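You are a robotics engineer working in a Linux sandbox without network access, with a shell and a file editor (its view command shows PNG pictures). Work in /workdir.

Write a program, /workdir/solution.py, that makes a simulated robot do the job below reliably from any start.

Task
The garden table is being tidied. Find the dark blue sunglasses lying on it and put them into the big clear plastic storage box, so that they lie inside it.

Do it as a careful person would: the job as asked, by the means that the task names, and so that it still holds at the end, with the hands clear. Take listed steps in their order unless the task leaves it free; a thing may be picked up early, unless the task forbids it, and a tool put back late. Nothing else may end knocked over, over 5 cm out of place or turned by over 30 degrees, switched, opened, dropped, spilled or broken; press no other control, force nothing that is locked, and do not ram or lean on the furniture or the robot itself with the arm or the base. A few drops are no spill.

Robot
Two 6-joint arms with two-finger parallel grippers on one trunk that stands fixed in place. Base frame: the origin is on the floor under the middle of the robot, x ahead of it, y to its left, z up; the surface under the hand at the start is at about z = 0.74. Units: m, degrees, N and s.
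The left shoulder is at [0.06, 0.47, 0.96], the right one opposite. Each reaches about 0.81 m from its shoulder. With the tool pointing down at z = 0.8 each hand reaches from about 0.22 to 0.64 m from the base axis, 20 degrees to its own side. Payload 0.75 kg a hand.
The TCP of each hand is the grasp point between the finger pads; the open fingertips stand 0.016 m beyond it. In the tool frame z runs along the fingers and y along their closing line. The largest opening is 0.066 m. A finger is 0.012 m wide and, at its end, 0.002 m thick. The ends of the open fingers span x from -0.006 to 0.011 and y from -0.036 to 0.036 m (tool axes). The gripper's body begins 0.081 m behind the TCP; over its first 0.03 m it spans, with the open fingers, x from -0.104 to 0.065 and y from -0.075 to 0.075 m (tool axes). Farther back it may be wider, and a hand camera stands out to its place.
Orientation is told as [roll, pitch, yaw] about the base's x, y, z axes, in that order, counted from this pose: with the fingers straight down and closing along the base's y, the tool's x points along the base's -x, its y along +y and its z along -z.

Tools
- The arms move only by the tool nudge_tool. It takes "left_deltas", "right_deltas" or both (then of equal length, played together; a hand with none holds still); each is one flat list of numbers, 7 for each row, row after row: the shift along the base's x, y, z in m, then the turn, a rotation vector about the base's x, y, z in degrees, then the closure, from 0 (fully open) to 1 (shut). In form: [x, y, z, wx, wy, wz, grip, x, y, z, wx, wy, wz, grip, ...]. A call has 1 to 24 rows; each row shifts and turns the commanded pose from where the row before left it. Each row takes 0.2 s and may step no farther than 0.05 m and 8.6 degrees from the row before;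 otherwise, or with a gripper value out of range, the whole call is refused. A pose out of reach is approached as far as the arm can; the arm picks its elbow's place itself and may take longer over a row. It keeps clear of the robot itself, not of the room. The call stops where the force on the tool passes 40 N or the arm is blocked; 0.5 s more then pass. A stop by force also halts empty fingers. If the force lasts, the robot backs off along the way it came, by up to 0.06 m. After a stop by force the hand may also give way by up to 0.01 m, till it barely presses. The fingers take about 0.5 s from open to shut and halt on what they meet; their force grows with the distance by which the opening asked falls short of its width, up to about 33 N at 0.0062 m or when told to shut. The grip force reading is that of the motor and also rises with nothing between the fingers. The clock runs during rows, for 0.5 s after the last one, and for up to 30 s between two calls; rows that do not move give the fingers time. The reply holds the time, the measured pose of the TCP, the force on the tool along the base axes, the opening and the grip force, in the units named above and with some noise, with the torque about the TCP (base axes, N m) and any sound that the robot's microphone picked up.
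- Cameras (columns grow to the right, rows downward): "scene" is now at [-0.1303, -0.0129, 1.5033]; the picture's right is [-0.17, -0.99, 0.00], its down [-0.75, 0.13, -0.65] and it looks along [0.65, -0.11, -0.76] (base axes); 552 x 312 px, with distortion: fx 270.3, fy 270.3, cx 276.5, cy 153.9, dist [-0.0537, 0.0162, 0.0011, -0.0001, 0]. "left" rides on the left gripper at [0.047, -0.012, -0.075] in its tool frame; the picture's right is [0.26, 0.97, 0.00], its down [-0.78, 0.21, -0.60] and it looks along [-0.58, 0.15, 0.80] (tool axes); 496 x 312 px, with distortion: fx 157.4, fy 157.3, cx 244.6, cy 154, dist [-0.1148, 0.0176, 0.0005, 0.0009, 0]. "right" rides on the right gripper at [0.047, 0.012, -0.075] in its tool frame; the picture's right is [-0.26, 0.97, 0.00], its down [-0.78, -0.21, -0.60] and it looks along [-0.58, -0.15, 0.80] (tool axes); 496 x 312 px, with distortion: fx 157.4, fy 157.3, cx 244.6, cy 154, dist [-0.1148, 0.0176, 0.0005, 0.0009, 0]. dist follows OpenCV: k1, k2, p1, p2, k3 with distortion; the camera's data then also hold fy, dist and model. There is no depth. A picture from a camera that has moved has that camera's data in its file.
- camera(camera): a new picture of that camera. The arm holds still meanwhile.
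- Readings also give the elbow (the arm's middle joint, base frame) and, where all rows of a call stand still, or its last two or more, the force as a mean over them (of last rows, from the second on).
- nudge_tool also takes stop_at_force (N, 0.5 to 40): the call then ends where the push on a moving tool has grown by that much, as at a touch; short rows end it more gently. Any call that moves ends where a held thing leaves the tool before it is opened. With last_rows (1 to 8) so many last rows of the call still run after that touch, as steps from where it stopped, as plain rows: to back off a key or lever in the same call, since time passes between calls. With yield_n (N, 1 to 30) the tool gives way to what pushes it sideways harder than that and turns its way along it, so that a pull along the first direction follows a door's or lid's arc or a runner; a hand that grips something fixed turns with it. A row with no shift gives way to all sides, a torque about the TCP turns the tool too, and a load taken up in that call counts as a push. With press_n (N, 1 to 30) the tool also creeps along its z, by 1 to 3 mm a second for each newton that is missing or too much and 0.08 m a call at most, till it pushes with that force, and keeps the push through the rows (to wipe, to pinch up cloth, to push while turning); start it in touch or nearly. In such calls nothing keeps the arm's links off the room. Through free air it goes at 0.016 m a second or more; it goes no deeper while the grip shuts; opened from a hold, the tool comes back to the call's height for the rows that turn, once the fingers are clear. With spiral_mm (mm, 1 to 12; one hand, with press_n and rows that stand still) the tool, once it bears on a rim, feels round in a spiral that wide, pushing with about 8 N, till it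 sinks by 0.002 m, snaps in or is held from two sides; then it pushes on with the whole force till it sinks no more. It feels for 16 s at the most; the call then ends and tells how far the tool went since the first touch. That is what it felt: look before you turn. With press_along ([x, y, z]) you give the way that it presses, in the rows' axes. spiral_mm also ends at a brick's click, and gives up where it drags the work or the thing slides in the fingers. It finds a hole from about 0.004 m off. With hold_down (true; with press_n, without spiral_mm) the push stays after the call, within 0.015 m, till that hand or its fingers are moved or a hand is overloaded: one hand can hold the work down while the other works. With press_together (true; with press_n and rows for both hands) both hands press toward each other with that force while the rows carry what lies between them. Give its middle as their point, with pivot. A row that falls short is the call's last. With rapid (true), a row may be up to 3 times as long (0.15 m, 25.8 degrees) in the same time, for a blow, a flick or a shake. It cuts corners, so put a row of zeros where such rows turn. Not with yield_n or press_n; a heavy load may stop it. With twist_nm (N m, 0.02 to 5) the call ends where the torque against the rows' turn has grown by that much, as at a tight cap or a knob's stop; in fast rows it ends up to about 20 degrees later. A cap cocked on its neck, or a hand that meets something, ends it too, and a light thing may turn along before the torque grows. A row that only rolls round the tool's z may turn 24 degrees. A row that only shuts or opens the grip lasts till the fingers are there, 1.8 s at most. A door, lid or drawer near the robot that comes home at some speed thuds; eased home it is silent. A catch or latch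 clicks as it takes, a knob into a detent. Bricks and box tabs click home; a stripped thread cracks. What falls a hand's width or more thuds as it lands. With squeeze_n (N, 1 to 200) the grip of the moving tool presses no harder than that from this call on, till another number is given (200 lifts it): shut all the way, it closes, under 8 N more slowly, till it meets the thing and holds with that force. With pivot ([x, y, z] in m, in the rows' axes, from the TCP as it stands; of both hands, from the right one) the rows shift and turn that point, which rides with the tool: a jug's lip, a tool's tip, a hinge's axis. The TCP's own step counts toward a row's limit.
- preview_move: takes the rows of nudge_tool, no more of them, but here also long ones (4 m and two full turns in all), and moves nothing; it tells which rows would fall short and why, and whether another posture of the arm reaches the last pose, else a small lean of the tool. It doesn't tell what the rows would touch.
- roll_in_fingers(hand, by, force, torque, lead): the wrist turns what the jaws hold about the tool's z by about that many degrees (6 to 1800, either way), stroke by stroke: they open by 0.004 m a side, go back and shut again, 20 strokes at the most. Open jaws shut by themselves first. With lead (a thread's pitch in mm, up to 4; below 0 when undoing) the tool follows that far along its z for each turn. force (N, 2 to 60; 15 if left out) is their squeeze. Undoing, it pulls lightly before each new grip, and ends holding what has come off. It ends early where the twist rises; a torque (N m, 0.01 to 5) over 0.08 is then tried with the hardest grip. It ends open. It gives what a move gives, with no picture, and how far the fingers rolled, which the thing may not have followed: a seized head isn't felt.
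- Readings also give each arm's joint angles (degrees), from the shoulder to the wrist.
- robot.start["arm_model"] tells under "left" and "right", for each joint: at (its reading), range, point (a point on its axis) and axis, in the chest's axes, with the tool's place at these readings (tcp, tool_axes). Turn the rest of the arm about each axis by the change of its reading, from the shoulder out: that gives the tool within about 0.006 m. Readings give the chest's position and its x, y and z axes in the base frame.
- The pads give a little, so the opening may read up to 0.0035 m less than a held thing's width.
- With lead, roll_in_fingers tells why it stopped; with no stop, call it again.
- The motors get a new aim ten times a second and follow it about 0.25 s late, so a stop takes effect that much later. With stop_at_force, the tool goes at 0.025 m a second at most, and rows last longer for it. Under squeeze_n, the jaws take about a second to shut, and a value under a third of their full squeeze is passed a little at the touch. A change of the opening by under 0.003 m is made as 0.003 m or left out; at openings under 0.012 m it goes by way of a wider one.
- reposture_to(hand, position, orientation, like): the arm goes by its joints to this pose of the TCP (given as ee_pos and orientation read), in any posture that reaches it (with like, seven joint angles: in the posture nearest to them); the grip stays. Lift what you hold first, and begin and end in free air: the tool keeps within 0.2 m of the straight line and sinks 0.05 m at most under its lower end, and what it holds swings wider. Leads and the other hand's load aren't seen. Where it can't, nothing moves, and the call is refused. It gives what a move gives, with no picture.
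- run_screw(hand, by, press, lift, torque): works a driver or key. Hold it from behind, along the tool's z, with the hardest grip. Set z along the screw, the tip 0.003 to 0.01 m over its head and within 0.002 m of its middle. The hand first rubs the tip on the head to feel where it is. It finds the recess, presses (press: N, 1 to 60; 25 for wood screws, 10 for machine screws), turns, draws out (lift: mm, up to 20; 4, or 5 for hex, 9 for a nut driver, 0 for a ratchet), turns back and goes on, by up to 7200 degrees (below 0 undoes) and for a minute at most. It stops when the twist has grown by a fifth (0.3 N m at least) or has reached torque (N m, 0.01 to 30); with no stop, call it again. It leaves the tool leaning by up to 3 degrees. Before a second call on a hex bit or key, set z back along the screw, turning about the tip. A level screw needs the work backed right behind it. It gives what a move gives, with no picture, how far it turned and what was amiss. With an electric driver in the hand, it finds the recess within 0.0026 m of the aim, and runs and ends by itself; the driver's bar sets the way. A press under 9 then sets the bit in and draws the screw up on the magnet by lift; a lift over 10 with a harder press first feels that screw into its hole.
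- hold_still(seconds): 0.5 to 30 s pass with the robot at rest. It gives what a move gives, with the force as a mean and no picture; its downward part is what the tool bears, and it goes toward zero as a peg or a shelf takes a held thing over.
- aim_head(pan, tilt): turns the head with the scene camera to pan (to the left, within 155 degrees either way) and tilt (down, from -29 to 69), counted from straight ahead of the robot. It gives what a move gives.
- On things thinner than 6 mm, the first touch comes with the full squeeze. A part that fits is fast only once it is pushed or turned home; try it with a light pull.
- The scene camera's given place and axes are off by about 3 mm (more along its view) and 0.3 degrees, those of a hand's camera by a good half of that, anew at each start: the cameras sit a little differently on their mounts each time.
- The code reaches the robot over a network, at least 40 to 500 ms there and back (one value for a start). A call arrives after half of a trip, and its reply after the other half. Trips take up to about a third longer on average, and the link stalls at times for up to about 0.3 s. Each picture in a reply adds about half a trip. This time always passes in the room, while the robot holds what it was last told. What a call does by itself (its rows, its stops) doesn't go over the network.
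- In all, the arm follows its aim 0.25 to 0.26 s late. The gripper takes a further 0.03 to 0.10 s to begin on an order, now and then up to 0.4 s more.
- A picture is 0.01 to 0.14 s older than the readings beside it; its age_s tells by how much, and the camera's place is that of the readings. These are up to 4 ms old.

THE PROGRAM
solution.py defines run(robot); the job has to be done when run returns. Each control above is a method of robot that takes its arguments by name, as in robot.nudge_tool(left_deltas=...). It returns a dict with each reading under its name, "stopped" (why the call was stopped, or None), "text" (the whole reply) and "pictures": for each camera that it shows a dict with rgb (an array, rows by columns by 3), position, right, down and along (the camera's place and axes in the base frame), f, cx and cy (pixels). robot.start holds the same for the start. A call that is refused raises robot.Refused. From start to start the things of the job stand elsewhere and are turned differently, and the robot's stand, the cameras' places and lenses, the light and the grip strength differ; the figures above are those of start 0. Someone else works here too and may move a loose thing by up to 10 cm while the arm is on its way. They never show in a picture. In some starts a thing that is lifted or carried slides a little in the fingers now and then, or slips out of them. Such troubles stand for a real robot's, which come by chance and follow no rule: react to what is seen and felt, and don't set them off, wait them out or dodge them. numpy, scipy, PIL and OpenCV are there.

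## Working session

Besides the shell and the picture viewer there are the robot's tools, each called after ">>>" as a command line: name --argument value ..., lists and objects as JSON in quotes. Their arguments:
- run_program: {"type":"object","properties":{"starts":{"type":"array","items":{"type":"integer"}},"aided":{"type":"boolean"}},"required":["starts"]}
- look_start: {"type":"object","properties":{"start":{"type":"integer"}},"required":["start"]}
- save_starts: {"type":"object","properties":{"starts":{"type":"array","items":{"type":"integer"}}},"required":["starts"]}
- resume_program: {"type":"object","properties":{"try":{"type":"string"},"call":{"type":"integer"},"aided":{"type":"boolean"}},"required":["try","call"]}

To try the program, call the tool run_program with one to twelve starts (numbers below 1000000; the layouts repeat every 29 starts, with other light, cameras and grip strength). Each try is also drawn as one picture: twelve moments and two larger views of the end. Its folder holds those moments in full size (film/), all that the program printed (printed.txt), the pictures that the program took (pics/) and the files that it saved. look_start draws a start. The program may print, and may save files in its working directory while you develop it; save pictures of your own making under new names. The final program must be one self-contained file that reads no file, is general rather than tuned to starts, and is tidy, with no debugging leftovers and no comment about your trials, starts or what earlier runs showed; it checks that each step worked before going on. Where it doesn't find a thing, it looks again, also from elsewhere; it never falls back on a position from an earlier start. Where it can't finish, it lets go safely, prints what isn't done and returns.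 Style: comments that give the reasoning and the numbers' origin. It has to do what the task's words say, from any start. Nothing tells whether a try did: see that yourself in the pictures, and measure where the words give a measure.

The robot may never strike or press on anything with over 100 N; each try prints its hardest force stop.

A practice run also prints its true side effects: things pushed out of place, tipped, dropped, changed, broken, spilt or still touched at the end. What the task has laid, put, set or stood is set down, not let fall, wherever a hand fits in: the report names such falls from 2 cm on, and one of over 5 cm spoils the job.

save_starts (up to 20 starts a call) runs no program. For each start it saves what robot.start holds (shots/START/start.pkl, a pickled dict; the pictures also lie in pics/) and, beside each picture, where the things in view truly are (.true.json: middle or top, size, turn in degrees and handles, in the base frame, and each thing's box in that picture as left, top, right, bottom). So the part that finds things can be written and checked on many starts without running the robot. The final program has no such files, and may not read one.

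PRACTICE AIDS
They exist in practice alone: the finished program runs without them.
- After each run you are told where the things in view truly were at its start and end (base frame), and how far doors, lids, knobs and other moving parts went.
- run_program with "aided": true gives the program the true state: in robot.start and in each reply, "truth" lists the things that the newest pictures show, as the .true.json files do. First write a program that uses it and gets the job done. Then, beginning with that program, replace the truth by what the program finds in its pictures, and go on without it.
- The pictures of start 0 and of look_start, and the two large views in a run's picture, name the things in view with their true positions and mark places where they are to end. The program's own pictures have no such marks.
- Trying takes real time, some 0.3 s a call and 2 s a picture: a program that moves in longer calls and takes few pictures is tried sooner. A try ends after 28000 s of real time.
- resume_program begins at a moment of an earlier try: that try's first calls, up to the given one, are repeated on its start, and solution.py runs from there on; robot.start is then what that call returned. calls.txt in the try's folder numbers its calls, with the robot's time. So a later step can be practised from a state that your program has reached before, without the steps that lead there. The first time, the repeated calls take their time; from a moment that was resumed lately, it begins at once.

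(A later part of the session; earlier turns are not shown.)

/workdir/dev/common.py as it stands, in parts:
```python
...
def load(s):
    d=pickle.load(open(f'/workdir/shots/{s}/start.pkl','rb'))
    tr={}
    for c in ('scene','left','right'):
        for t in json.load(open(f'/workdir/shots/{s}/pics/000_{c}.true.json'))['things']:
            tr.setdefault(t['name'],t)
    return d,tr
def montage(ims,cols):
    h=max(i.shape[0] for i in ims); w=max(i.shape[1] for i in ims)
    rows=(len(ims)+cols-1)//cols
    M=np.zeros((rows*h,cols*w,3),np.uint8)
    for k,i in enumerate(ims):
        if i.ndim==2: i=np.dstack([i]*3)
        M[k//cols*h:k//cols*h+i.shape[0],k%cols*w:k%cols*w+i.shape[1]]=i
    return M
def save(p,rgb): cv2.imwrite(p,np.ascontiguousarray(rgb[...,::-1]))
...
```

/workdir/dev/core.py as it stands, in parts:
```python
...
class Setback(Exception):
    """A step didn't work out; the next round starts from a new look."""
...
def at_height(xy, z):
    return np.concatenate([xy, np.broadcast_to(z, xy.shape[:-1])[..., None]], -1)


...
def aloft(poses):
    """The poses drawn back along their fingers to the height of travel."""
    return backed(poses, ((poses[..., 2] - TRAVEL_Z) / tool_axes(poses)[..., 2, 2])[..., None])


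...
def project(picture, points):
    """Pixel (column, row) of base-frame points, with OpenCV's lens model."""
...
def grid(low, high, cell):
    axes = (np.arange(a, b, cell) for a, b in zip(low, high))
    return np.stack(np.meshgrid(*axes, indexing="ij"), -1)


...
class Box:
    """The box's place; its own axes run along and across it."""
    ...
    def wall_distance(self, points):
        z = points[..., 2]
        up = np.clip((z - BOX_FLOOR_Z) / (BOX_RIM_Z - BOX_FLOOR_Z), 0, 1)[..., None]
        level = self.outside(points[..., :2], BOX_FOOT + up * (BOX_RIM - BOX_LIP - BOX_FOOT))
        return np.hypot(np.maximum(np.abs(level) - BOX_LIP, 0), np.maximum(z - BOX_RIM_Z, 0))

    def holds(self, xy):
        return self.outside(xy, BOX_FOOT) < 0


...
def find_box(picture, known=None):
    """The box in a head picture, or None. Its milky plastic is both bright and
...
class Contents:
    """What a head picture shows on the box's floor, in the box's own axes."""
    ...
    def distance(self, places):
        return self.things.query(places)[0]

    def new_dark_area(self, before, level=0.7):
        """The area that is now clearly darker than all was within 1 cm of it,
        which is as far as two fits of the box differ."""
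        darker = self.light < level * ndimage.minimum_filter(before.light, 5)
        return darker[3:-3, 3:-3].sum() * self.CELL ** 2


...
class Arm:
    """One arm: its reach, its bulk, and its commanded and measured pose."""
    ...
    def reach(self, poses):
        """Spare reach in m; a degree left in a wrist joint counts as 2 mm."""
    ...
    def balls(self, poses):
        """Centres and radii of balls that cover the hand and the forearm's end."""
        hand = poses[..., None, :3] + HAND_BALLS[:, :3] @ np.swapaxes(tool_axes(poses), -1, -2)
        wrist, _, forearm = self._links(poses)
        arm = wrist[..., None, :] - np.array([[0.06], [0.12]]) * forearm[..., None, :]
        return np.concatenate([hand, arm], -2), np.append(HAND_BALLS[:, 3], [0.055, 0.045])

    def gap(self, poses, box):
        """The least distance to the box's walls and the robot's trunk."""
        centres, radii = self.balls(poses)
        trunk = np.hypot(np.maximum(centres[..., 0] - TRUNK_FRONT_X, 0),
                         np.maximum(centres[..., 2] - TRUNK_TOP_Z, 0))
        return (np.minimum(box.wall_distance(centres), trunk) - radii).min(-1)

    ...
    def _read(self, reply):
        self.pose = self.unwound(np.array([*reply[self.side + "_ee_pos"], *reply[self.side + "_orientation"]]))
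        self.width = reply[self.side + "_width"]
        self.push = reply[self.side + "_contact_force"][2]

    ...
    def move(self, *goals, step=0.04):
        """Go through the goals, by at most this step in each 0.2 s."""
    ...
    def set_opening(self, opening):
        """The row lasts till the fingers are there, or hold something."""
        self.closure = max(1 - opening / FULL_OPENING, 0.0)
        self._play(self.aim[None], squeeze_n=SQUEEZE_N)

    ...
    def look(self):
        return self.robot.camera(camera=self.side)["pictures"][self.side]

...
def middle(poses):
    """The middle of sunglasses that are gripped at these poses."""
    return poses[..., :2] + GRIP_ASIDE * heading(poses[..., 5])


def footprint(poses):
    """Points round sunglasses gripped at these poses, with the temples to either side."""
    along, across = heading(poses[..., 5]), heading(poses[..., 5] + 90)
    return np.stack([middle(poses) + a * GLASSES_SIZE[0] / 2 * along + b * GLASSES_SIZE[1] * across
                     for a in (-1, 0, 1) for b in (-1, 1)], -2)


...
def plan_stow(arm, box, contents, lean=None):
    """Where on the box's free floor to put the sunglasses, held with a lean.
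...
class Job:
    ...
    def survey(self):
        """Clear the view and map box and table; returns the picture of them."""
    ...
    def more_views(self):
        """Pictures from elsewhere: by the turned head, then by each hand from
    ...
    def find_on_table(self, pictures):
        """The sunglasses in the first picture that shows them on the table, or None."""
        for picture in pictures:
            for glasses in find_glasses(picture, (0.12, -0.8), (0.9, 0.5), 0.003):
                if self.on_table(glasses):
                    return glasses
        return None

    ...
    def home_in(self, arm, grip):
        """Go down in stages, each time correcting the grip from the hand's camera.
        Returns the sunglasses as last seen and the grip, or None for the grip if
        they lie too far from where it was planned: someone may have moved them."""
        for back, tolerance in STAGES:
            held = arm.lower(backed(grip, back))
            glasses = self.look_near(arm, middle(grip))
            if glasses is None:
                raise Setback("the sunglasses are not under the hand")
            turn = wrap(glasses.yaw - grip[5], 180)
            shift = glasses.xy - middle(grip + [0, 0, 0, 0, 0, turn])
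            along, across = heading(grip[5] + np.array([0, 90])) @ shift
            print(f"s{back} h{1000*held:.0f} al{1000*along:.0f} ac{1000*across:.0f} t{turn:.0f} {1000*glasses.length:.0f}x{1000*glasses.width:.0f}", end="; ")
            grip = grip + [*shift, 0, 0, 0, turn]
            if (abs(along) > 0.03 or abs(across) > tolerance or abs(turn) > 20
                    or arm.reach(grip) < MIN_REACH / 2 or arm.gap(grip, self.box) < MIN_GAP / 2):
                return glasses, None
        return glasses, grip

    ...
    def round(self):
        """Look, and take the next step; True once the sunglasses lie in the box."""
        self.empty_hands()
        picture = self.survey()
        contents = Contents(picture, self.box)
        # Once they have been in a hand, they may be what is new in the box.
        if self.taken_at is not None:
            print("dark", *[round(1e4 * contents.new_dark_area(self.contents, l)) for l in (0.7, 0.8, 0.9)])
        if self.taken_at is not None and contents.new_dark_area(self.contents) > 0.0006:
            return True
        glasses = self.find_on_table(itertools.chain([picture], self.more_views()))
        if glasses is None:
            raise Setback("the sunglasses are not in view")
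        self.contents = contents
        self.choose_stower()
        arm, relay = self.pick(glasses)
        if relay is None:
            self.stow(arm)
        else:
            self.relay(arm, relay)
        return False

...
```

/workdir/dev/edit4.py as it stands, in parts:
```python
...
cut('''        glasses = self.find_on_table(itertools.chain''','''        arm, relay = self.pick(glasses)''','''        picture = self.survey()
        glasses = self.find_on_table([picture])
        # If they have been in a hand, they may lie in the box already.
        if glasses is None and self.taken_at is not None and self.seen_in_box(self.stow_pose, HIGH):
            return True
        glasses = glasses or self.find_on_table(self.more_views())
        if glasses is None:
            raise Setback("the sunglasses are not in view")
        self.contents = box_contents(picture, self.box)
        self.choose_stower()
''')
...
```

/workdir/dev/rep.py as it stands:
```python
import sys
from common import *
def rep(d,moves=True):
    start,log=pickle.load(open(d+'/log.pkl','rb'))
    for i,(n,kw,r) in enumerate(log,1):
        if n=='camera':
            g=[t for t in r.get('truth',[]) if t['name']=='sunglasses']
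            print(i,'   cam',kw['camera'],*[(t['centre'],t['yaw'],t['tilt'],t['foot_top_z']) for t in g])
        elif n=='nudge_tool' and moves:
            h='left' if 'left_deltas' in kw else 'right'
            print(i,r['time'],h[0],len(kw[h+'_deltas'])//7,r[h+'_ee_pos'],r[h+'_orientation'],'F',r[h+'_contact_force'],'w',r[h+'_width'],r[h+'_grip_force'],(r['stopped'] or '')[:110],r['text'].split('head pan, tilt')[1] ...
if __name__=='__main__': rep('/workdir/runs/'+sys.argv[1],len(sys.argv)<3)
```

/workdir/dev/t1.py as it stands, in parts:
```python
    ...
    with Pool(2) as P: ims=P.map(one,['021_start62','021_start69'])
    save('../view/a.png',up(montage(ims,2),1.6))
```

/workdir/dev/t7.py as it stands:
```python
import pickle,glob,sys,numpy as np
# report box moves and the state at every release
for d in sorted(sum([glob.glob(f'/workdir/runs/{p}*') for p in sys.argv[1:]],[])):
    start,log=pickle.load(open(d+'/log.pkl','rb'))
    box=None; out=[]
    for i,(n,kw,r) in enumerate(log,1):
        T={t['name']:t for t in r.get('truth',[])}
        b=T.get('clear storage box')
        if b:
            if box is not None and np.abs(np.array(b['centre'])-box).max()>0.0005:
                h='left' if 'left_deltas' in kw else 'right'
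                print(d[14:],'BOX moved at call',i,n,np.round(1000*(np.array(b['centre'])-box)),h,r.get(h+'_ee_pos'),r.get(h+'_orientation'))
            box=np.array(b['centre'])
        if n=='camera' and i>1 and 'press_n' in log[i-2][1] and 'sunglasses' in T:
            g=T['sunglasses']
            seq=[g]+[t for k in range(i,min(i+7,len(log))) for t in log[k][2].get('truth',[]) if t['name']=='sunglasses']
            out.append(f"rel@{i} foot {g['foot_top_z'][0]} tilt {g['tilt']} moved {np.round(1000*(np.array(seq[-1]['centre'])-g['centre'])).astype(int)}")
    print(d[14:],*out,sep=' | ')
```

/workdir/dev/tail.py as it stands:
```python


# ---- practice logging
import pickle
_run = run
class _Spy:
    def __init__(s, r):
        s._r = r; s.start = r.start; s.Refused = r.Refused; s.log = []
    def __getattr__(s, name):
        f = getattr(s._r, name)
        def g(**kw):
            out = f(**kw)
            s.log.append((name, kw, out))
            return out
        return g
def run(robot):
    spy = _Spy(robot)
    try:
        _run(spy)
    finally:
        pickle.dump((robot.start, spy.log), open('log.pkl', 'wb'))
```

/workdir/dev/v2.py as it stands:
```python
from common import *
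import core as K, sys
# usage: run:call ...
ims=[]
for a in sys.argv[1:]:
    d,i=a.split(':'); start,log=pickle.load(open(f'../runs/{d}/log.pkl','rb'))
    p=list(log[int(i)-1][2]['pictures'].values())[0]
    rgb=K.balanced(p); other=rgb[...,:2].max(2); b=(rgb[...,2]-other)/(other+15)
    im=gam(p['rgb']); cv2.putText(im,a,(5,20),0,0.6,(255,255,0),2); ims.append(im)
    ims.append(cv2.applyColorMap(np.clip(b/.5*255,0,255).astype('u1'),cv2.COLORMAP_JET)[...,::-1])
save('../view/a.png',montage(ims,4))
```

>>> run_program --starts '[73,75,76,77,87,88,89,90,91,92]' --aided true

```text
start 73: the program ran to its end; ended at 122 s after 74 calls; force stops 0; side effects: none; picture: runs/024_start73/film.png
truly, at the start (base frame, m): sunglasses middle [0.537, -0.362, 0.76], turned 136.0 degrees; clear storage box middle [0.609, 0.159, 0.821], turned 129.0 degrees; screwdriver middle [0.704, -0.158, 0.867], turned 135.0 degrees; screwdriver middle [0.714, -0.187, 0.867], turned 138.0 degrees; rechargeable table lamp middle [0.721, -0.038, 0.983], turned 135.0 degrees
truly, at the end (base frame, m): sunglasses middle [0.537, 0.084, 0.77], turned 144.0 degrees; clear storage box middle [0.609, 0.159, 0.821], turned 129.0 degrees
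truly, parts that move: table lamp switch turns from 0 (shut) to 52 (open) degrees: -0 at the start, -0 to -0 on the way, -0 at the end
options [(inf, 'left'), (2.5, 'right')]
s0.11 h-0 al-8 ac10 t-31 136x45; options [(inf, 'left'), (2.5, 'right')]
s0.11 h-1 al-1 ac4 t0 137x42; s0.06 h1 al1 ac-0 t1 137x39; s0.03 h0 al1 ac1 t1 139x37; over h-2 w0.0254 grip h1 1 w0.0054
set 30.3/F5.7 6.8/F8.8 0.0/F9.1 at 1.3 w 0.0054
dark 0 0 0
options [(0.1, 'left')]
s0.11 h-4 al-9 ac5 t0 136x48; s0.06 h1 al-1 ac1 t-0 136x45; s0.03 h0 al1 ac0 t4 137x43; over h-1 w0.0243 grip h-0 0 w0.0054
box [2. 1.] -0.1 False
set 33.8/F4.7 0.8/F8.3 at -0.3 w 0.0054
dark 67 85 103
The sunglasses lie in the box.

start 75: the program ran to its end; ended at 104 s after 71 calls; force stops 0; side effects: none; picture: runs/024_start75/film.png
truly, at the start (base frame, m): sunglasses middle [0.402, -0.258, 0.76], turned 162.0 degrees; clear storage box middle [0.609, 0.159, 0.821], turned 129.0 degrees; screwdriver middle [0.704, -0.158, 0.867], turned 135.0 degrees; screwdriver middle [0.714, -0.187, 0.867], turned 138.0 degrees; rechargeable table lamp middle [0.721, -0.038, 0.983], turned 135.0 degrees; screwdriver middle [0.736, -0.145, 0.867], turned 137.0 degrees; screwdriver middle [0.745, -0.175, 0.867], turned 134.0 degrees
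truly, at the end (base frame, m): sunglasses middle [0.518, 0.113, 0.77], turned 148.0 degrees; clear storage box middle [0.609, 0.159, 0.821], turned 129.0 degrees
truly, parts that move: table lamp switch turns from 0 (shut) to 52 (open) degrees: -0 at the start, -0 to -0 on the way, -0 at the end
options [(inf, 'left'), (4.4, 'right')]
s0.11 h-1 al-6 ac3 t-4 137x46; s0.06 h1 al1 ac1 t0 136x44; s0.03 h-1 al-0 ac0 t-0 136x46; over h1 w0.024 grip h-0 -2 w0.005
set 30.7/F5.0 11.2/F7.0 0.0/F7.3 at -2.3 w 0.0053
dark 0 0 0
options [(0.1, 'left')]
s0.11 h-3 al10 ac5 t1 135x44; s0.06 h-4 al0 ac-2 t1 135x43; s0.03 h-0 al2 ac-1 t6 132x46; over h3 w0.0264 grip h5 3 w0.0055
box [-5. -4.] 0.4 False
set 36.0/F9.5 -0.1/F8.2 at 4.5 w 0.0055
dark 61 80 96
The sunglasses lie in the box.

start 76: the program ran to its end; ended at 107 s after 70 calls; force stops 0; side effects: none; picture: runs/024_start76/film.png
truly, at the start (base frame, m): sunglasses middle [0.439, -0.217, 0.76], turned 99.0 degrees; clear storage box middle [0.609, 0.159, 0.821], turned 129.0 degrees; screwdriver middle [0.704, -0.158, 0.867], turned 135.0 degrees; screwdriver middle [0.714, -0.187, 0.867], turned 138.0 degrees; rechargeable table lamp middle [0.721, -0.038, 0.983], turned 135.0 degrees
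truly, at the end (base frame, m): sunglasses middle [0.514, 0.105, 0.77], turned 144.0 degrees; clear storage box middle [0.609, 0.159, 0.821], turned 129.0 degrees
truly, parts that move: table lamp switch turns from 0 (shut) to 52 (open) degrees: -0 at the start, -0 to -0 on the way, -0 at the end
options [(inf, 'left'), (5.2, 'right')]
s0.11 h-2 al-11 ac-10 t-0 137x50; s0.06 h-1 al1 ac-2 t0 136x47; s0.03 h-0 al1 ac-1 t-0 137x46; over h-2 w0.0241 grip h1 0 w0.0053
set 29.4/F7.5 9.0/F7.3 0.0/F8.1 at 2.6 w 0.0053
dark 0 0 0
options [(0.0, 'left')]
s0.11 h-3 al1 ac6 t2 134x48; s0.06 h-2 al2 ac1 t2 136x43; s0.03 h-1 al0 ac1 t-4 138x45; over h-0 w0.0241 grip h1 0 w0.0053
box [0. 0.] 0.0 False
set 35.2/F7.3 0.0/F8.7 at 0.4 w 0.0053
dark 59 73 91
The sunglasses lie in the box.

start 77: the program ran to its end; ended at 126 s after 70 calls; force stops 0; side effects: none; picture: runs/024_start77/film.png
truly, at the start (base frame, m): sunglasses middle [0.593, -0.345, 0.76], turned 143.0 degrees; clear storage box middle [0.609, 0.159, 0.821], turned 129.0 degrees; screwdriver middle [0.704, -0.158, 0.867], turned 135.0 degrees; screwdriver middle [0.714, -0.187, 0.867], turned 138.0 degrees; rechargeable table lamp middle [0.721, -0.038, 0.983], turned 135.0 degrees
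truly, at the end (base frame, m): sunglasses middle [0.568, 0.141, 0.77], turned -38.0 degrees; clear storage box middle [0.609, 0.159, 0.821], turned 129.0 degrees
truly, parts that move: table lamp switch turns from 0 (shut) to 52 (open) degrees: -0 at the start, -0 to -0 on the way, -0 at the end
options [(inf, 'left'), (4.5, 'right')]
s0.11 h-1 al-1 ac-1 t0 139x46; s0.06 h0 al2 ac1 t-2 140x42; s0.03 h-4 al-0 ac0 t3 135x40; over h-1 w0.023 grip h1 1 w0.0056
set 29.2/F4.9 6.7/F9.2 0.0/F9.8 at 2.4 w 0.0056
dark 0 0 0
options [(0.4, 'left')]
s0.11 h-2 al9 ac6 t-0 140x42; s0.06 h-5 al-1 ac-1 t0 136x39; s0.03 h-0 al2 ac-0 t0 140x38; over h0 w0.0238 grip h-0 -1 w0.0054
box [-1. -0.] 0.1 False
set 33.1/F7.4 0.2/F7.9 at 5.5 w 0.0056
dark 57 82 118
The sunglasses lie in the box.

start 87: the program ran to its end; ended at 119 s after 70 calls; force stops 0; side effects: none; picture: runs/024_start87/film.png
truly, at the start (base frame, m): sunglasses middle [0.546, -0.362, 0.76], turned -45.0 degrees; clear storage box middle [0.609, 0.159, 0.821], turned 129.0 degrees; rechargeable table lamp middle [0.721, -0.038, 0.983], turned 135.0 degrees
truly, at the end (base frame, m): sunglasses middle [0.519, 0.089, 0.77], turned 137.0 degrees; clear storage box middle [0.609, 0.159, 0.821], turned 129.0 degrees
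options [(inf, 'left'), (5.3, 'right')]
s0.11 h-1 al16 ac8 t2 142x48; s0.06 h-6 al-1 ac1 t2 143x46; s0.03 h0 al-0 ac0 t-1 144x45; over h2 w0.026 grip h4 3 w0.0053
set 27.0/F6.9 8.3/F9.5 0.0/F10.5 at 3.9 w 0.0056
dark 0 0 0
options [(0.1, 'left')]
s0.11 h-1 al-3 ac9 t-1 142x49; s0.06 h-5 al-1 ac2 t1 144x46; s0.03 h1 al-1 ac2 t0 140x45; over h-1 w0.0261 grip h-1 -1 w0.0053
box [-1. -1.] -0.2 False
set 32.4/F5.0 0.8/F9.1 at 1.3 w 0.0053
dark 58 74 96
The sunglasses lie in the box.

start 88: the program ran to its end; ended at 116 s after 71 calls; force stops 0; side effects: none; picture: runs/024_start88/film.png
truly, at the start (base frame, m): sunglasses middle [0.425, -0.126, 0.76], turned 151.0 degrees; clear storage box middle [0.68, 0.23, 0.821], turned 129.0 degrees
truly, at the end (base frame, m): sunglasses middle [0.637, 0.206, 0.77], turned -33.0 degrees; clear storage box middle [0.679, 0.23, 0.821], turned 129.0 degrees
truly, parts that move: table lamp switch turns from 0 (shut) to 52 (open) degrees: -0 at the start, -0 to -0 on the way, -0 at the end
options [(inf, 'left'), (10.8, 'left'), (2.7, 'right')]
s0.11 h-1 al-9 ac10 t-6 137x43; s0.06 h-2 al-1 ac-0 t1 137x39; s0.03 h-2 al0 ac-1 t2 139x35; over h2 w0.0235 grip h3 3 w0.0053
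set 33.6/F4.5 6.1/F8.0 0.0/F8.6 at 1.7 w 0.0053
dark 0 0 0
options [(0.1, 'left')]
s0.11 h-6 al3 ac-3 t-6 143x44; s0.06 h-2 al-2 ac-2 t-1 134x42; s0.03 h1 al1 ac-2 t0 135x40; over h-1 w0.0238 grip h0 1 w0.0053
box [-0. -1.] 0.0 False
set 33.1/F9.3 0.3/F9.7 at -2.7 w 0.0053
dark 67 81 93
The sunglasses lie in the box.

start 89: the program ran to its end; ended at 148 s after 82 calls; force stops 0; side effects: none; picture: runs/024_start89/film.png
truly, at the start (base frame, m): sunglasses middle [0.463, -0.214, 0.76], turned 90.0 degrees; clear storage box middle [0.609, 0.159, 0.821], turned 129.0 degrees
truly, at the end (base frame, m): sunglasses middle [0.571, 0.115, 0.77], turned -50.0 degrees; clear storage box middle [0.609, 0.159, 0.821], turned 129.0 degrees
options [(inf, 'left'), (2.6, 'right')]
s0.11 h-1 al-2 ac-3 t-6 136x47; s0.06 h0 al-30 ac-27 t-2 150x51; options [(inf, 'left'), (2.6, 'right')]
s0.11 h-2 al-39 ac-2 t-1 136x47; options [(inf, 'left'), (2.6, 'right')]
s0.11 h0 al0 ac-2 t1 136x48; s0.06 h-0 al-0 ac-3 t0 136x47; s0.03 h1 al-1 ac-0 t0 136x45; over h0 w0.0258 grip h2 -1 w0.0054
set 15.6/F5.9 11.3/F6.1 5.6/F9.0 0.0/F7.9 at 7.2 w 0.0054
dark 0 0 0
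options [(0.5, 'left')]
s0.11 h0 al2 ac3 t-1 138x40; s0.06 h-3 al0 ac1 t0 138x38; s0.03 h0 al0 ac-1 t0 138x36; over h-1 w0.0245 grip h2 1 w0.0054
box [-1. -1.] -0.1 False
set 33.1/F7.0 -0.2/F8.8 at 0.7 w 0.0054
dark 66 76 90
The sunglasses lie in the box.

start 90: the program ran to its end; ended at 120 s after 78 calls; force stops 0; side effects: none; picture: runs/024_start90/film.png
truly, at the start (base frame, m): sunglasses middle [0.509, -0.425, 0.76], turned 155.0 degrees; clear storage box middle [0.609, 0.159, 0.821], turned 129.0 degrees; screwdriver middle [0.704, -0.158, 0.867], turned 135.0 degrees; screwdriver middle [0.714, -0.187, 0.867], turned 138.0 degrees; rechargeable table lamp middle [0.721, -0.038, 0.983], turned 135.0 degrees; screwdriver middle [0.736, -0.145, 0.867], turned 137.0 degrees; screwdriver middle [0.745, -0.175, 0.867], turned 134.0 degrees
truly, at the end (base frame, m): sunglasses middle [0.572, 0.11, 0.77], turned -47.0 degrees; clear storage box middle [0.609, 0.159, 0.821], turned 129.0 degrees
options [(inf, 'left'), (2.6, 'right')]
s0.11 h-2 al-2 ac-4 t1 137x43; s0.06 h0 al-10 ac54 t-7 132x51; options [(inf, 'left'), (2.6, 'right')]
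s0.11 h-2 al-3 ac2 t5 138x47; s0.06 h2 al-1 ac-1 t0 135x46; s0.03 h-2 al-1 ac1 t1 135x44; over h-2 w0.0242 grip h2 1 w0.0055
set 13.4/F6.5 19.6/F10.9 0.0/F10.3 at 5.5 w 0.0055
dark 0 0 0
options [(0.4, 'left')]
s0.11 h-3 al-8 ac4 t3 137x40; s0.06 h-3 al0 ac1 t1 136x38; s0.03 h-0 al1 ac2 t2 136x35; over h-1 w0.0239 grip h3 1 w0.0052
box [-4. -3.] -0.3 False
set 36.2/F4.5 0.8/F8.7 at 0.1 w 0.0052
dark 67 89 114
The sunglasses lie in the box.

start 91: the program ran to its end; ended at 122 s after 70 calls; force stops 0; side effects: none; picture: runs/024_start91/film.png
truly, at the start (base frame, m): sunglasses middle [0.433, -0.35, 0.76], turned -103.0 degrees; clear storage box middle [0.609, 0.159, 0.821], turned 129.0 degrees; screwdriver middle [0.704, -0.158, 0.867], turned 135.0 degrees; rechargeable table lamp middle [0.721, -0.038, 0.983], turned 135.0 degrees
truly, at the end (base frame, m): sunglasses middle [0.539, 0.084, 0.77], turned 142.0 degrees; clear storage box middle [0.609, 0.159, 0.821], turned 129.0 degrees
truly, parts that move: table lamp switch turns from 0 (shut) to 52 (open) degrees: -0 at the start, -0 to -0 on the way, -0 at the end
options [(inf, 'left'), (2.8, 'right')]
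s0.11 h-2 al4 ac-7 t6 141x41; s0.06 h1 al-2 ac1 t-4 140x40; s0.03 h-0 al-2 ac1 t-1 137x38; over h0 w0.0245 grip h1 0 w0.0053
set 31.1/F4.8 8.0/F8.7 0.0/F8.9 at 0.9 w 0.0053
dark 0 0 0
options [(0.1, 'left')]
s0.11 h-5 al-17 ac4 t2 133x44; s0.06 h6 al4 ac-0 t0 139x43; s0.03 h-4 al1 ac-1 t4 139x42; over h1 w0.0253 grip h0 1 w0.0055
box [2. 0.] -0.7 False
set 34.1/F5.9 0.4/F8.6 at 1.2 w 0.0053
dark 56 75 97
The sunglasses lie in the box.

start 92: the program ran to its end; ended at 133 s after 79 calls; force stops 0; side effects: none; picture: runs/024_start92/film.png
truly, at the start (base frame, m): sunglasses middle [0.467, -0.198, 0.76], turned 45.0 degrees; clear storage box middle [0.609, 0.159, 0.821], turned 129.0 degrees; screwdriver middle [0.704, -0.158, 0.867], turned 135.0 degrees; screwdriver middle [0.714, -0.187, 0.867], turned 138.0 degrees; rechargeable table lamp middle [0.721, -0.038, 0.983], turned 135.0 degrees
truly, at the end (base frame, m): sunglasses middle [0.538, 0.084, 0.77], turned 147.0 degrees; clear storage box middle [0.609, 0.159, 0.821], turned 129.0 degrees
truly, parts that move: table lamp switch turns from 0 (shut) to 52 (open) degrees: -0 at the start, -0 to -0 on the way, -0 at the end
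options [(inf, 'left'), (3.0, 'right')]
s0.11 h1 al3 ac-9 t-3 135x48; Setback: the sunglasses are not under the hand
options [(inf, 'left'), (3.2, 'right')]
s0.11 h-4 al0 ac-1 t4 134x49; s0.06 h-0 al0 ac-2 t0 137x47; s0.03 h-4 al-1 ac-1 t0 136x45; over h-0 w0.024 grip h3 3 w0.0053
set 28.1/F4.8 8.6/F8.8 0.0/F7.3 at 2.7 w 0.0053
dark 0 0 0
options [(0.1, 'left')]
s0.11 h2 al-8 ac2 t1 138x45; s0.06 h0 al-1 ac2 t-1 136x45; s0.03 h1 al2 ac-0 t3 139x43; over h-2 w0.024 grip h-0 -0 w0.0055
box [-0. -1.] -0.5 False
set 28.5/F9.2 0.0/F8.4 at 5.2 w 0.0055
dark 63 82 102
The sunglasses lie in the box.
```

```bash
cd /workdir && cat > dev/t9.py <<'E'
import pickle,numpy as np,glob,sys
for d in sorted(sum([glob.glob(f'/workdir/runs/{p}*') for p in sys.argv[1:]],[])):
    start,log=pickle.load(open(f'{d}/log.pkl','rb'))
    out=[];F=0
    for i,(n,kw,r) in enumerate(log,1):
        if n!='nudge_tool': continue
        h='left' if 'left_deltas' in kw else 'right'
        F=max(F,np.linalg.norm(r[h+'_contact_force']))
        g=[t for t in r.get('truth',[]) if t['name']=='sunglasses']
        if kw[h+'_deltas'][-1]==1 and r[h+'_width']>0.001:
            out.append(f"{h[0] if 'squeeze_n' in kw else ''}{g[0]['tilt'] if g else '?'}")
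    print(d[14:],f'Fmax {F:.0f}',*out)
E
python dev/t7.py 024; python dev/t9.py 024; python dev/rep.py 024_start73 | cut -c1-150 | head -12; cd dev; python v2.py 024_start73:4 021_start73:4
```

```text
024_start73 | rel@28 foot 0.74 tilt 0 moved [-1  0  0] | rel@63 foot 0.75 tilt 0 moved [0 0 0]
024_start75 | rel@25 foot 0.74 tilt 1 moved [-2  0  0] | rel@60 foot 0.75 tilt 4 moved [-2 -3 -1]
024_start76 | rel@24 foot 0.74 tilt 0 moved [-1  0  0] | rel@59 foot 0.75 tilt 1 moved [-1 -1 -1]
024_start77 | rel@24 foot 0.738 tilt 2 moved [0 0 0] | rel@59 foot 0.75 tilt 5 moved [ 3  3 -2]
024_start87 | rel@24 foot 0.74 tilt 3 moved [-2  0 -1] | rel@59 foot 0.749 tilt 1 moved [0 0 0]
024_start88 BOX moved at call 65 nudge_tool [-1.  0.  0.] left [0.5999, 0.1987, 0.7891] [-1.4, -12.9, -36.3]
024_start88 | rel@25 foot 0.739 tilt 2 moved [0 0 0] | rel@60 foot 0.749 tilt 1 moved [0 0 0]
024_start89 | rel@36 foot 0.74 tilt 1 moved [ 1  0 -1] | rel@71 foot 0.75 tilt 4 moved [ 2  2 -1]
024_start90 | rel@33 foot 0.74 tilt 0 moved [1 0 0] | rel@67 foot 0.75 tilt 4 moved [ 2  2 -2]
024_start91 | rel@24 foot 0.74 tilt 0 moved [-2 -2  0] | rel@59 foot 0.75 tilt 1 moved [ 0 -1  0]
024_start92 | rel@33 foot 0.74 tilt 2 moved [-1 -1 -1] | rel@68 foot 0.75 tilt 1 moved [-1 -1 -1]
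024_start73 Fmax 25 r0 3 2 2 2 0 0 l0 1 1 4 4 4 0 0
024_start75 Fmax 30 r2 4 4 3 3 1 1 l5 5 21 20 19 19 4 4
024_start76 Fmax 29 r0 2 7 7 6 0 0 l2 2 3 2 2 2 2 1
024_start77 Fmax 28 r2 3 4 4 5 2 2 l3 2 43 38 37 29 5 5
024_start87 Fmax 24 r1 1 12 12 7 3 3 l1 1 1 3 3 3 2 1
024_start88 Fmax 32 r2 4 6 5 4 5 2 2 l2 2 2 4 4 3 1 1
024_start89 Fmax 29 r0 23 18 18 12 4 1 1 l3 4 4 4 4 4 4 4
024_start90 Fmax 27 r1 2 28 26 26 14 0 0 l5 4 4 5 5 4 4 4
024_start91 Fmax 26 r2 3 4 3 3 0 0 l1 1 2 4 4 5 1 1
024_start92 Fmax 24 r0 1 3 3 3 2 2 l1 6 6 9 9 9 1 1
1 2.8 l 11 [0.2789, 0.4695, 1.0469] [-0.9, 0.8, -0.2] F [10.7, -1.0, 6.9] w 0.0659 0.0  []
2 5.1 r 8 [0.2816, -0.4686, 1.0433] [0.5, 0.5, 0.0] F [11.3, 0.4, 6.4] w 0.0659 0.1  []
4    cam scene ([0.537, -0.362, 0.76], 136.0, 1, [0.739, 0.78])
5 10.9 r 11 [0.5312, -0.3638, 0.9136] [0.4, -0.1, -18.5] F [2.0, 0.6, 6.8] w 0.0659 0.1  []
6 12.4 r 4 [0.5339, -0.3624, 0.8777] [0.4, -0.2, -18.5] F [3.8, 0.2, 5.6] w 0.0659 0.0  []
7    cam right ([0.537, -0.362, 0.76], 136.0, 1, [0.739, 0.78])
8 14.9 r 5 [0.5343, -0.3625, 1.0243] [-0.8, 1.8, -18.5] F [-6.7, -2.2, -9.0] w 0.0659 0.1  []
9 17.4 r 9 [0.5265, -0.3514, 0.9138] [0.3, -0.5, -49.4] F [3.7, 1.3, 6.3] w 0.0659 0.0  []
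10 18.8 r 4 [0.529, -0.3506, 0.8766] [0.3, -0.4, -49.4] F [4.5, 0.8, 6.6] w 0.0659 0.0  []
11    cam right ([0.537, -0.362, 0.76], 136.0, 1, [0.739, 0.78])
12 20.8 r 5 [0.5298, -0.3475, 0.8289] [0.4, -0.4, -49.5] F [4.2, 0.8, 5.9] w 0.0659 0.2  []
13    cam right ([0.537, -0.362, 0.76], 136.0, 1, [0.739, 0.78])
```

View /workdir/view/a.png

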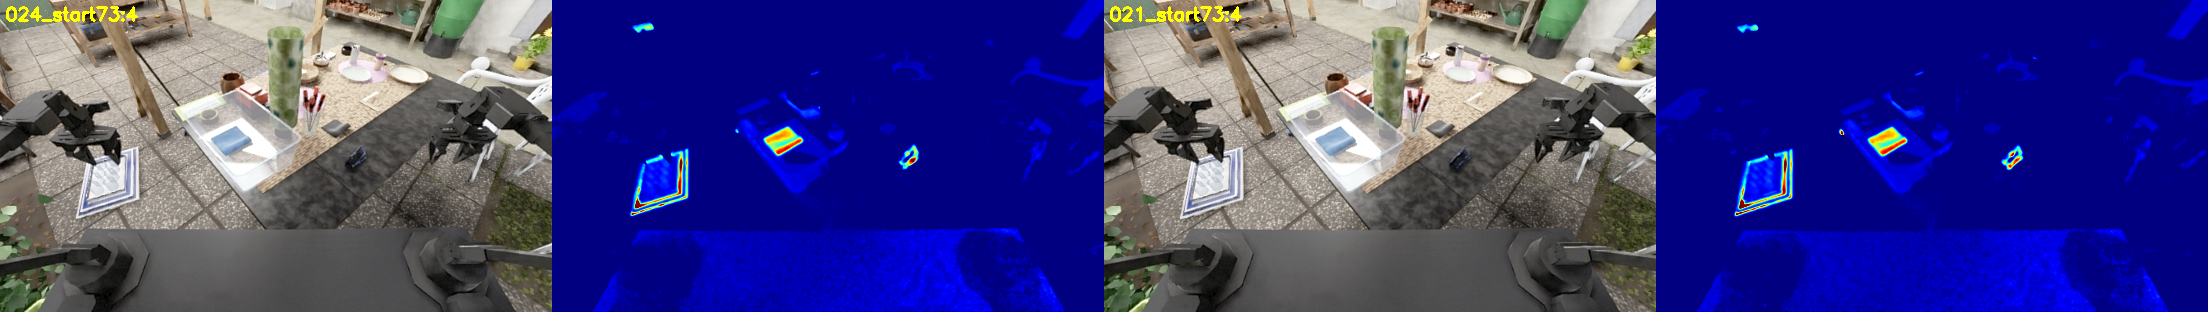

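```bash
cd /workdir && python dev/rep.py 024_start88 | cut -c1-150 | sed -n 55,68p; cd dev; python - <<'E'
from common import *
import core as K, types, glob
for d in sorted(glob.glob('../runs/024*'))+['../runs/021_start72']:
    start,log=pickle.load(open(d+'/log.pkl','rb'))
    arm=K.Arm(types.SimpleNamespace(start=start),'left')
    b=[t for n,kw,r in log for t in r.get('truth',[]) if t['name']=='clear storage box'][0]
    box=K.Box(*b['centre'][:2],b['yaw']-90)
    out=[]
    for i,(n,kw,r) in enumerate(log,1):
        if 'left_deltas' in kw:
            arm._read(r)
            if box.holds(arm.pose[:2]) and arm.pose[2]<0.9:
                c,rr=arm.balls(arm.pose); g=box.wall_distance(c)-rr
                out.append(f"{i}:{1000*g.min():.0f}({g.argmin()})")
    print(d[8:],*out)
E
```

```text
56 91.8 l 9 [0.5935, 0.2084, 0.8778] [-0.9, -14.8, -36.1] F [3.5, -0.6, 4.5] w 0.0053 10.6  []
57 93.4 l 5 [0.6022, 0.201, 0.8087] [-1.0, -13.9, -36.1] F [-24.3, 12.6, 3.2] w 0.0053 10.3  []
58 97.1 l 15 [0.6127, 0.1927, 0.7756] [-0.9, -14.5, -36.3] F [-25.8, 12.6, 9.3] w 0.0053 10.3  []
59 100.8 l 15 [0.6135, 0.1922, 0.7753] [-0.9, -14.7, -36.3] F [-26.1, 12.8, 9.7] w 0.0053 10.7  []
60    cam left ([0.637, 0.206, 0.77], -33.0, 1, [0.749, 0.79])
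61 102.4 l 1 [0.6144, 0.1912, 0.7724] [-0.8, -15.0, -36.3] F [0.5, -0.1, 4.6] w 0.0123 0.1  []
62 103.5 l 1 [0.6142, 0.1912, 0.7719] [-0.9, -14.9, -36.3] F [-13.3, 6.9, 4.3] w 0.0204 0.0  []
63 104.5 l 1 [0.6141, 0.191, 0.772] [-0.9, -14.9, -36.3] F [-4.6, 2.2, 2.4] w 0.0274 0.1  []
64 105.6 l 1 [0.6141, 0.1909, 0.772] [-1.0, -15.0, -36.3] F [-3.5, 2.5, 3.7] w 0.0353 0.1  []
65 107.1 l 4 [0.5999, 0.1987, 0.7891] [-1.4, -12.9, -36.3] F [27.1, -13.3, -7.2] w 0.0353 0.0  []
66 108.6 l 4 [0.6016, 0.1998, 0.814] [-2.2, -11.6, -36.2] F [-5.2, 2.5, -7.6] w 0.0353 0.0  []
67 111.0 l 1 [0.6037, 0.199, 0.8199] [-2.3, -11.8, -36.1] F [11.8, -6.0, -5.4] w 0.0 19.7  []
68 111.8 l 1 [0.6037, 0.199, 0.8199] [-2.3, -11.8, -36.1] F [9.6, -5.0, -4.8] w 0.0 20.0  []
69 113.5 l 5 [0.5776, 0.2278, 1.0071] [-2.4, -11.7, -36.4] F [-2.3, 0.3, -9.6] w 0.0 19.5  []
024_start73 59:35(19) 60:26(12) 61:31(12) 62:34(12) 64:34(12) 65:34(12) 66:34(12) 67:34(12) 68:26(12) 69:30(12) 70:31(12) 71:30(12)
024_start75 56:25(19) 57:21(12) 58:20(12) 59:20(12) 61:18(12) 62:19(12) 63:19(12) 64:19(12) 65:15(19) 66:18(19) 67:19(19) 68:19(19)
024_start76 55:24(19) 56:18(12) 57:19(12) 58:19(12) 60:20(12) 61:20(12) 62:20(12) 63:20(12) 64:16(19) 65:17(19) 66:18(19) 67:18(19)
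024_start77 55:32(19) 56:27(12) 57:31(12) 58:31(12) 60:30(12) 61:30(12) 62:30(12) 63:30(12) 64:23(12) 65:27(12) 66:29(12) 67:29(12)
024_start87 55:31(19) 56:22(12) 57:27(12) 58:30(12) 60:28(12) 61:28(12) 62:29(12) 63:28(12) 64:23(12) 65:25(12) 66:26(12) 67:26(12)
024_start88 56:34(19) 57:26(12) 58:32(12) 59:33(12) 61:33(12) 62:33(12) 63:33(12) 64:33(12) 65:24(12) 66:30(12) 67:33(12) 68:33(12)
024_start89 67:47(18) 68:36(12) 69:42(12) 70:40(16) 72:40(16) 73:40(16) 74:40(16) 75:40(16) 76:33(12) 77:40(12) 78:42(12) 79:42(12)
024_start90 63:46(18) 64:36(12) 65:40(12) 66:40(16) 68:40(16) 69:39(16) 70:39(16) 71:39(16) 72:33(12) 73:40(12) 74:41(12) 75:41(12)
024_start91 55:36(19) 56:30(12) 57:35(12) 58:37(12) 60:37(12) 61:37(12) 62:37(12) 63:37(12) 64:27(12) 65:34(12) 66:35(12) 67:35(12)
024_start92 64:33(19) 65:28(12) 66:35(12) 67:35(12) 69:34(12) 70:34(12) 71:34(12) 72:34(12) 73:25(12) 74:31(12) 75:32(12) 76:32(12)
021_start72 56:43(18) 57:32(12) 58:33(12) 59:35(12) 61:34(12) 62:34(12) 63:34(12) 64:34(12) 65:29(12) 66:37(12) 67:39(12) 68:39(12) 69:44(18)
```

```bash
cd /workdir/dev; cat > t10.py <<'E'
from common import *
import core as K, types, glob, sys
ims=[]
for d in sorted(sum([glob.glob(f'../runs/{p}*') for p in sys.argv[1:]],[])):
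    start,log=pickle.load(open(d+'/log.pkl','rb'))
    arm=K.Arm(types.SimpleNamespace(start=start),'left')
    b=[t for n,kw,r in log for t in r.get('truth',[]) if t['name']=='clear storage box'][0]
    true=K.Box(*b['centre'][:2],b['yaw']-90)
    p=[r['pictures']['scene'] for n,kw,r in log if n=='camera' and kw['camera']=='scene'][-3]
    box=K.find_box(p); C=K.Contents(p,box)
    plan=K.plan_stow(arm,box,C)
    pl=K.plan_stow(arm,box,C,plan.pose[3:5])
    print(d[8:],'box err',np.round(1000*true.own(box.xy)),round(box.yaw-true.yaw,1),'cost',round(pl.cost,1),box.own(K.middle(pl.pose)).round(3),pl.pose[3:].round(),'gap',round(arm.gap(pl.pose,box),3),round(arm.gap(pl.pose,true),3),'reach',arm.reach(pl.pose).round(3),arm.reach(K.aloft(pl.pose)).round(3),'cont',C.distance(box.own(K.footprint(pl.pose))).min().round(3))
    own=K.grid(-K.BOX_RIM,K.BOX_RIM,0.001)
    uv=project(p,K.at_height(box.xy+own@box.axes,K.BOX_FLOOR_Z)).astype('f4')
    im=cv2.remap(p['rgb'],uv[...,0],uv[...,1],cv2.INTER_LINEAR)
    px=lambda q:tuple(int(v) for v in ((q+K.BOX_RIM)/0.001)[::-1])
    for q in C.things.data: cv2.circle(im,px(q),1,(255,0,255))
    f=box.own(K.footprint(pl.pose)); cv2.polylines(im,[np.array([px(f[i]) for i in (0,1,5,4)])],True,(0,0,255))
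    cv2.putText(im,d[12:],(5,20),0,0.6,(255,0,0),2); ims.append(im)
save('../view/a.png',montage(ims,5))
E
python t10.py 024
```

```text
024_start73 box err [7. 1.] -0.8 cost 0.7 [-0.085 -0.005] [  0. -15. -37.] gap 0.038 0.037 reach 0.06 0.057 cont 0.035
024_start75 box err [ 5. 11.] -0.5 cost 0.6 [-0.085  0.005] [  0. -10. -37.] gap 0.036 0.024 reach 0.062 0.036 cont 0.032
024_start76 box err [-3.  8.] -0.7 cost 0.6 [-0.085  0.005] [  0. -10. -37.] gap 0.036 0.027 reach 0.062 0.036 cont 0.037
024_start77 box err [6. 8.] -0.4 cost 0.6 [-0.085  0.005] [  0. -10. -36.] gap 0.036 0.028 reach 0.059 0.033 cont 0.037
024_start87 box err [-4.  4.] -0.8 cost 0.7 [-0.085  0.005] [  0. -10. -37.] gap 0.036 0.03 reach 0.059 0.033 cont 0.032
024_start88 box err [13.  2.] -0.5 cost 1.0 [-0.085 -0.005] [  0. -15. -36.] gap 0.038 0.037 reach 0.034 0.034 cont 0.032
024_start89 box err [ 7. -2.] -1.3 cost 0.7 [-0.095 -0.015] [  0. -15. -52.] gap 0.036 0.037 reach 0.049 0.045 cont 0.048
024_start90 box err [7. 1.] -0.8 cost 0.7 [-0.085 -0.005] [  0. -15. -37.] gap 0.038 0.037 reach 0.06 0.057 cont 0.033
024_start91 box err [ 4. -1.] -0.1 cost 0.7 [-0.085 -0.005] [  0. -15. -36.] gap 0.038 0.04 reach 0.057 0.055 cont 0.033
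024_start92 box err [7. 0.] -0.3 cost 0.7 [-0.085 -0.005] [  0. -15. -36.] gap 0.038 0.038 reach 0.058 0.056 cont 0.032
```

View /workdir/view/a.png

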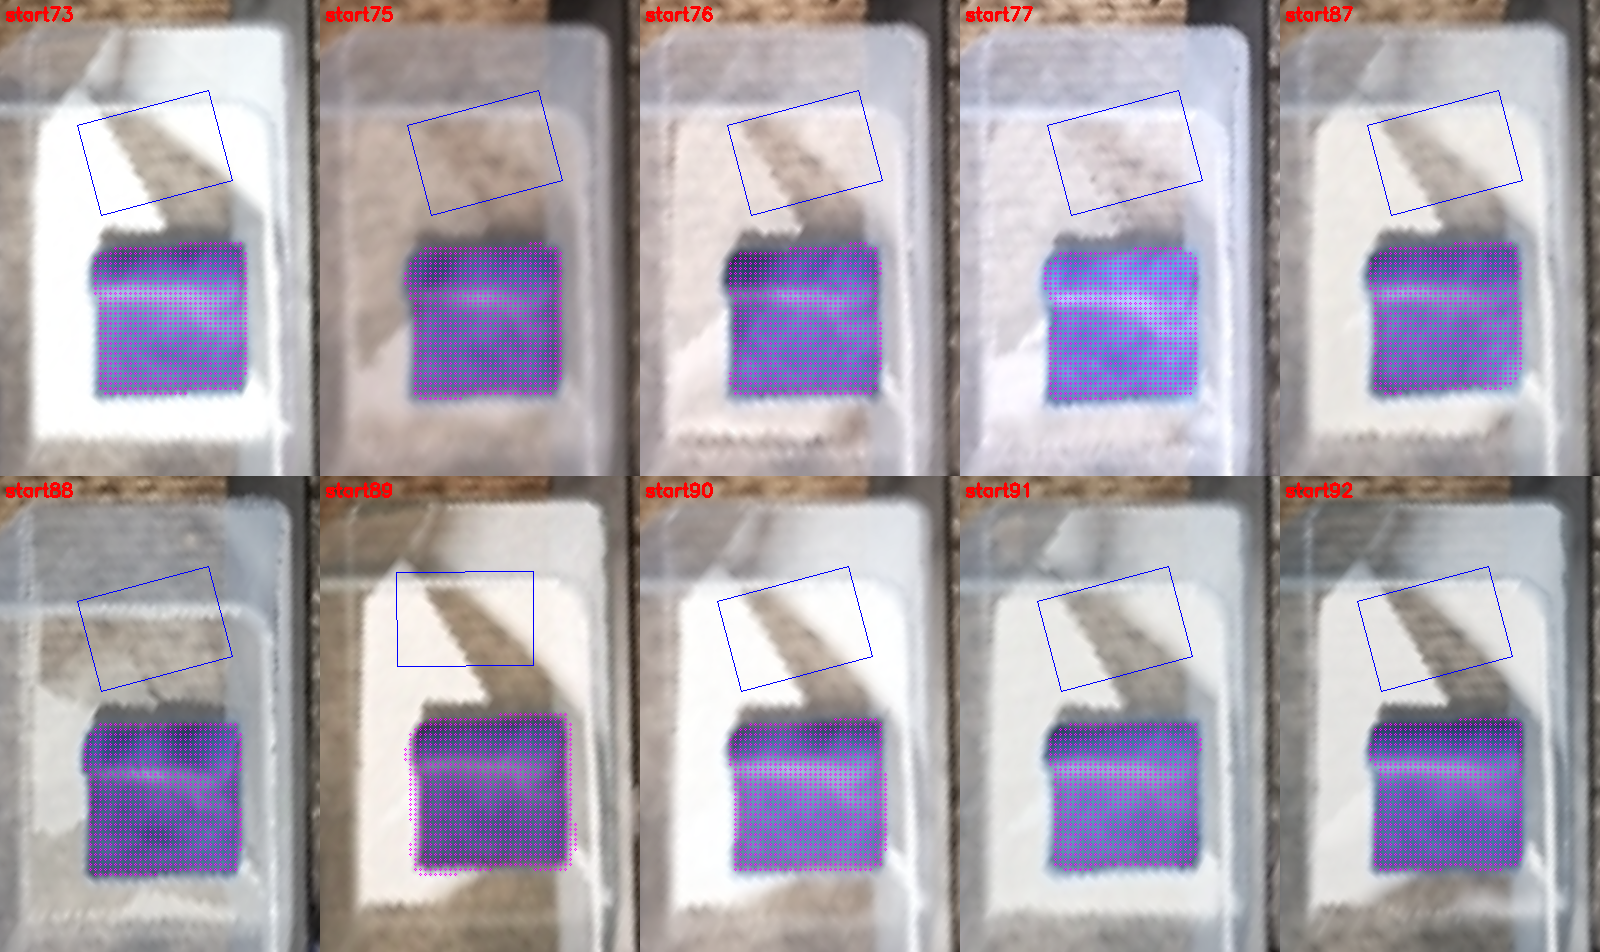

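```bash
cd /workdir && python - <<'E'
s=open('dev/core.py').read()
a=s.index("        # Once they have been in a hand"); b=s.index("        if glasses is None:\n            raise Setback(\"the sunglasses are not in view\")")
s=s[:a]+'''        glasses = self.find_on_table([picture])
        if self.taken_at is not None:
            print("dark", round(1e4 * contents.new_dark_area(self.contents)))
        # Gone from the table after a grip, they are what is new in the box. They
        # darken 30 to 70 cm2 of its floor; without them nothing changes there.
        if not glasses and self.taken_at is not None and contents.new_dark_area(self.contents) > 0.001:
            return True
        glasses = glasses or self.find_on_table(self.more_views())
'''+s[b:]
open('dev/core.py','w').write(s)
E
cat > dev/faults.py <<'E'

# ---- practice only: faked faults
import time as _t
_rng = np.random.default_rng(_t.time_ns())
_mode = MODES[_rng.integers(len(MODES))]
print("FAULT", _mode)
_state = dict(done=False)
_carry = Job.carry
def _c(self, arm, *goals, step):
    hit = not _state['done'] and ((_mode == 'low' and len(goals) == 2) or (_mode == 'high' and arm.aim[2] > 1.0)
                                  or (_mode == 'mid' and len(goals) == 2))
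    if hit:
        _state['done'] = True
        if _mode == 'mid':
            arm.move(goals[0] + [0, 0, 0.05, 0, 0, 0], step=0.025)
        arm.set_opening(0.02); arm.move(arm.aim, arm.aim); arm.closure = 1.0
        raise Setback("FAKE slip")
    return _carry(self, arm, *goals, step=step)
Job.carry = _c
_find = find_glasses
def find_glasses(picture, low, high, cell):
    if _mode == 'blind' and picture['position'][2] > 1.4 and not _state['done']:
        return []
    if _mode == 'blind' and cell < 0.002:
        _state['done'] = True
    return _find(picture, low, high, cell)
E
(cat dev/core.py; echo "MODES=['low','mid','mid','high','blind']"; cat dev/faults.py dev/tail.py) > solution.py; python -c "import ast;ast.parse(open('solution.py').read())"
cd dev; python - <<'E'
from common import *
import core as K, types, glob
n=fp=0
for d in sorted(glob.glob('../runs/017*')+glob.glob('../runs/021*')+glob.glob('../runs/024*')):
    start,log=pickle.load(open(d+'/log.pkl','rb'))
    p=[r['pictures']['scene'] for n_,kw,r in log if n_=='camera' and kw['camera']=='scene'][-1]
    job=K.Job(types.SimpleNamespace(start=start)); job.park=lambda **k:None; job.head_picture=lambda v:p
    job.survey(); g=job.find_on_table([p]); n+=1
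    if g: fp+=1; print(d,g)
print(fp,'false finds in',n)
E
```

```text
0 false finds in 30
```

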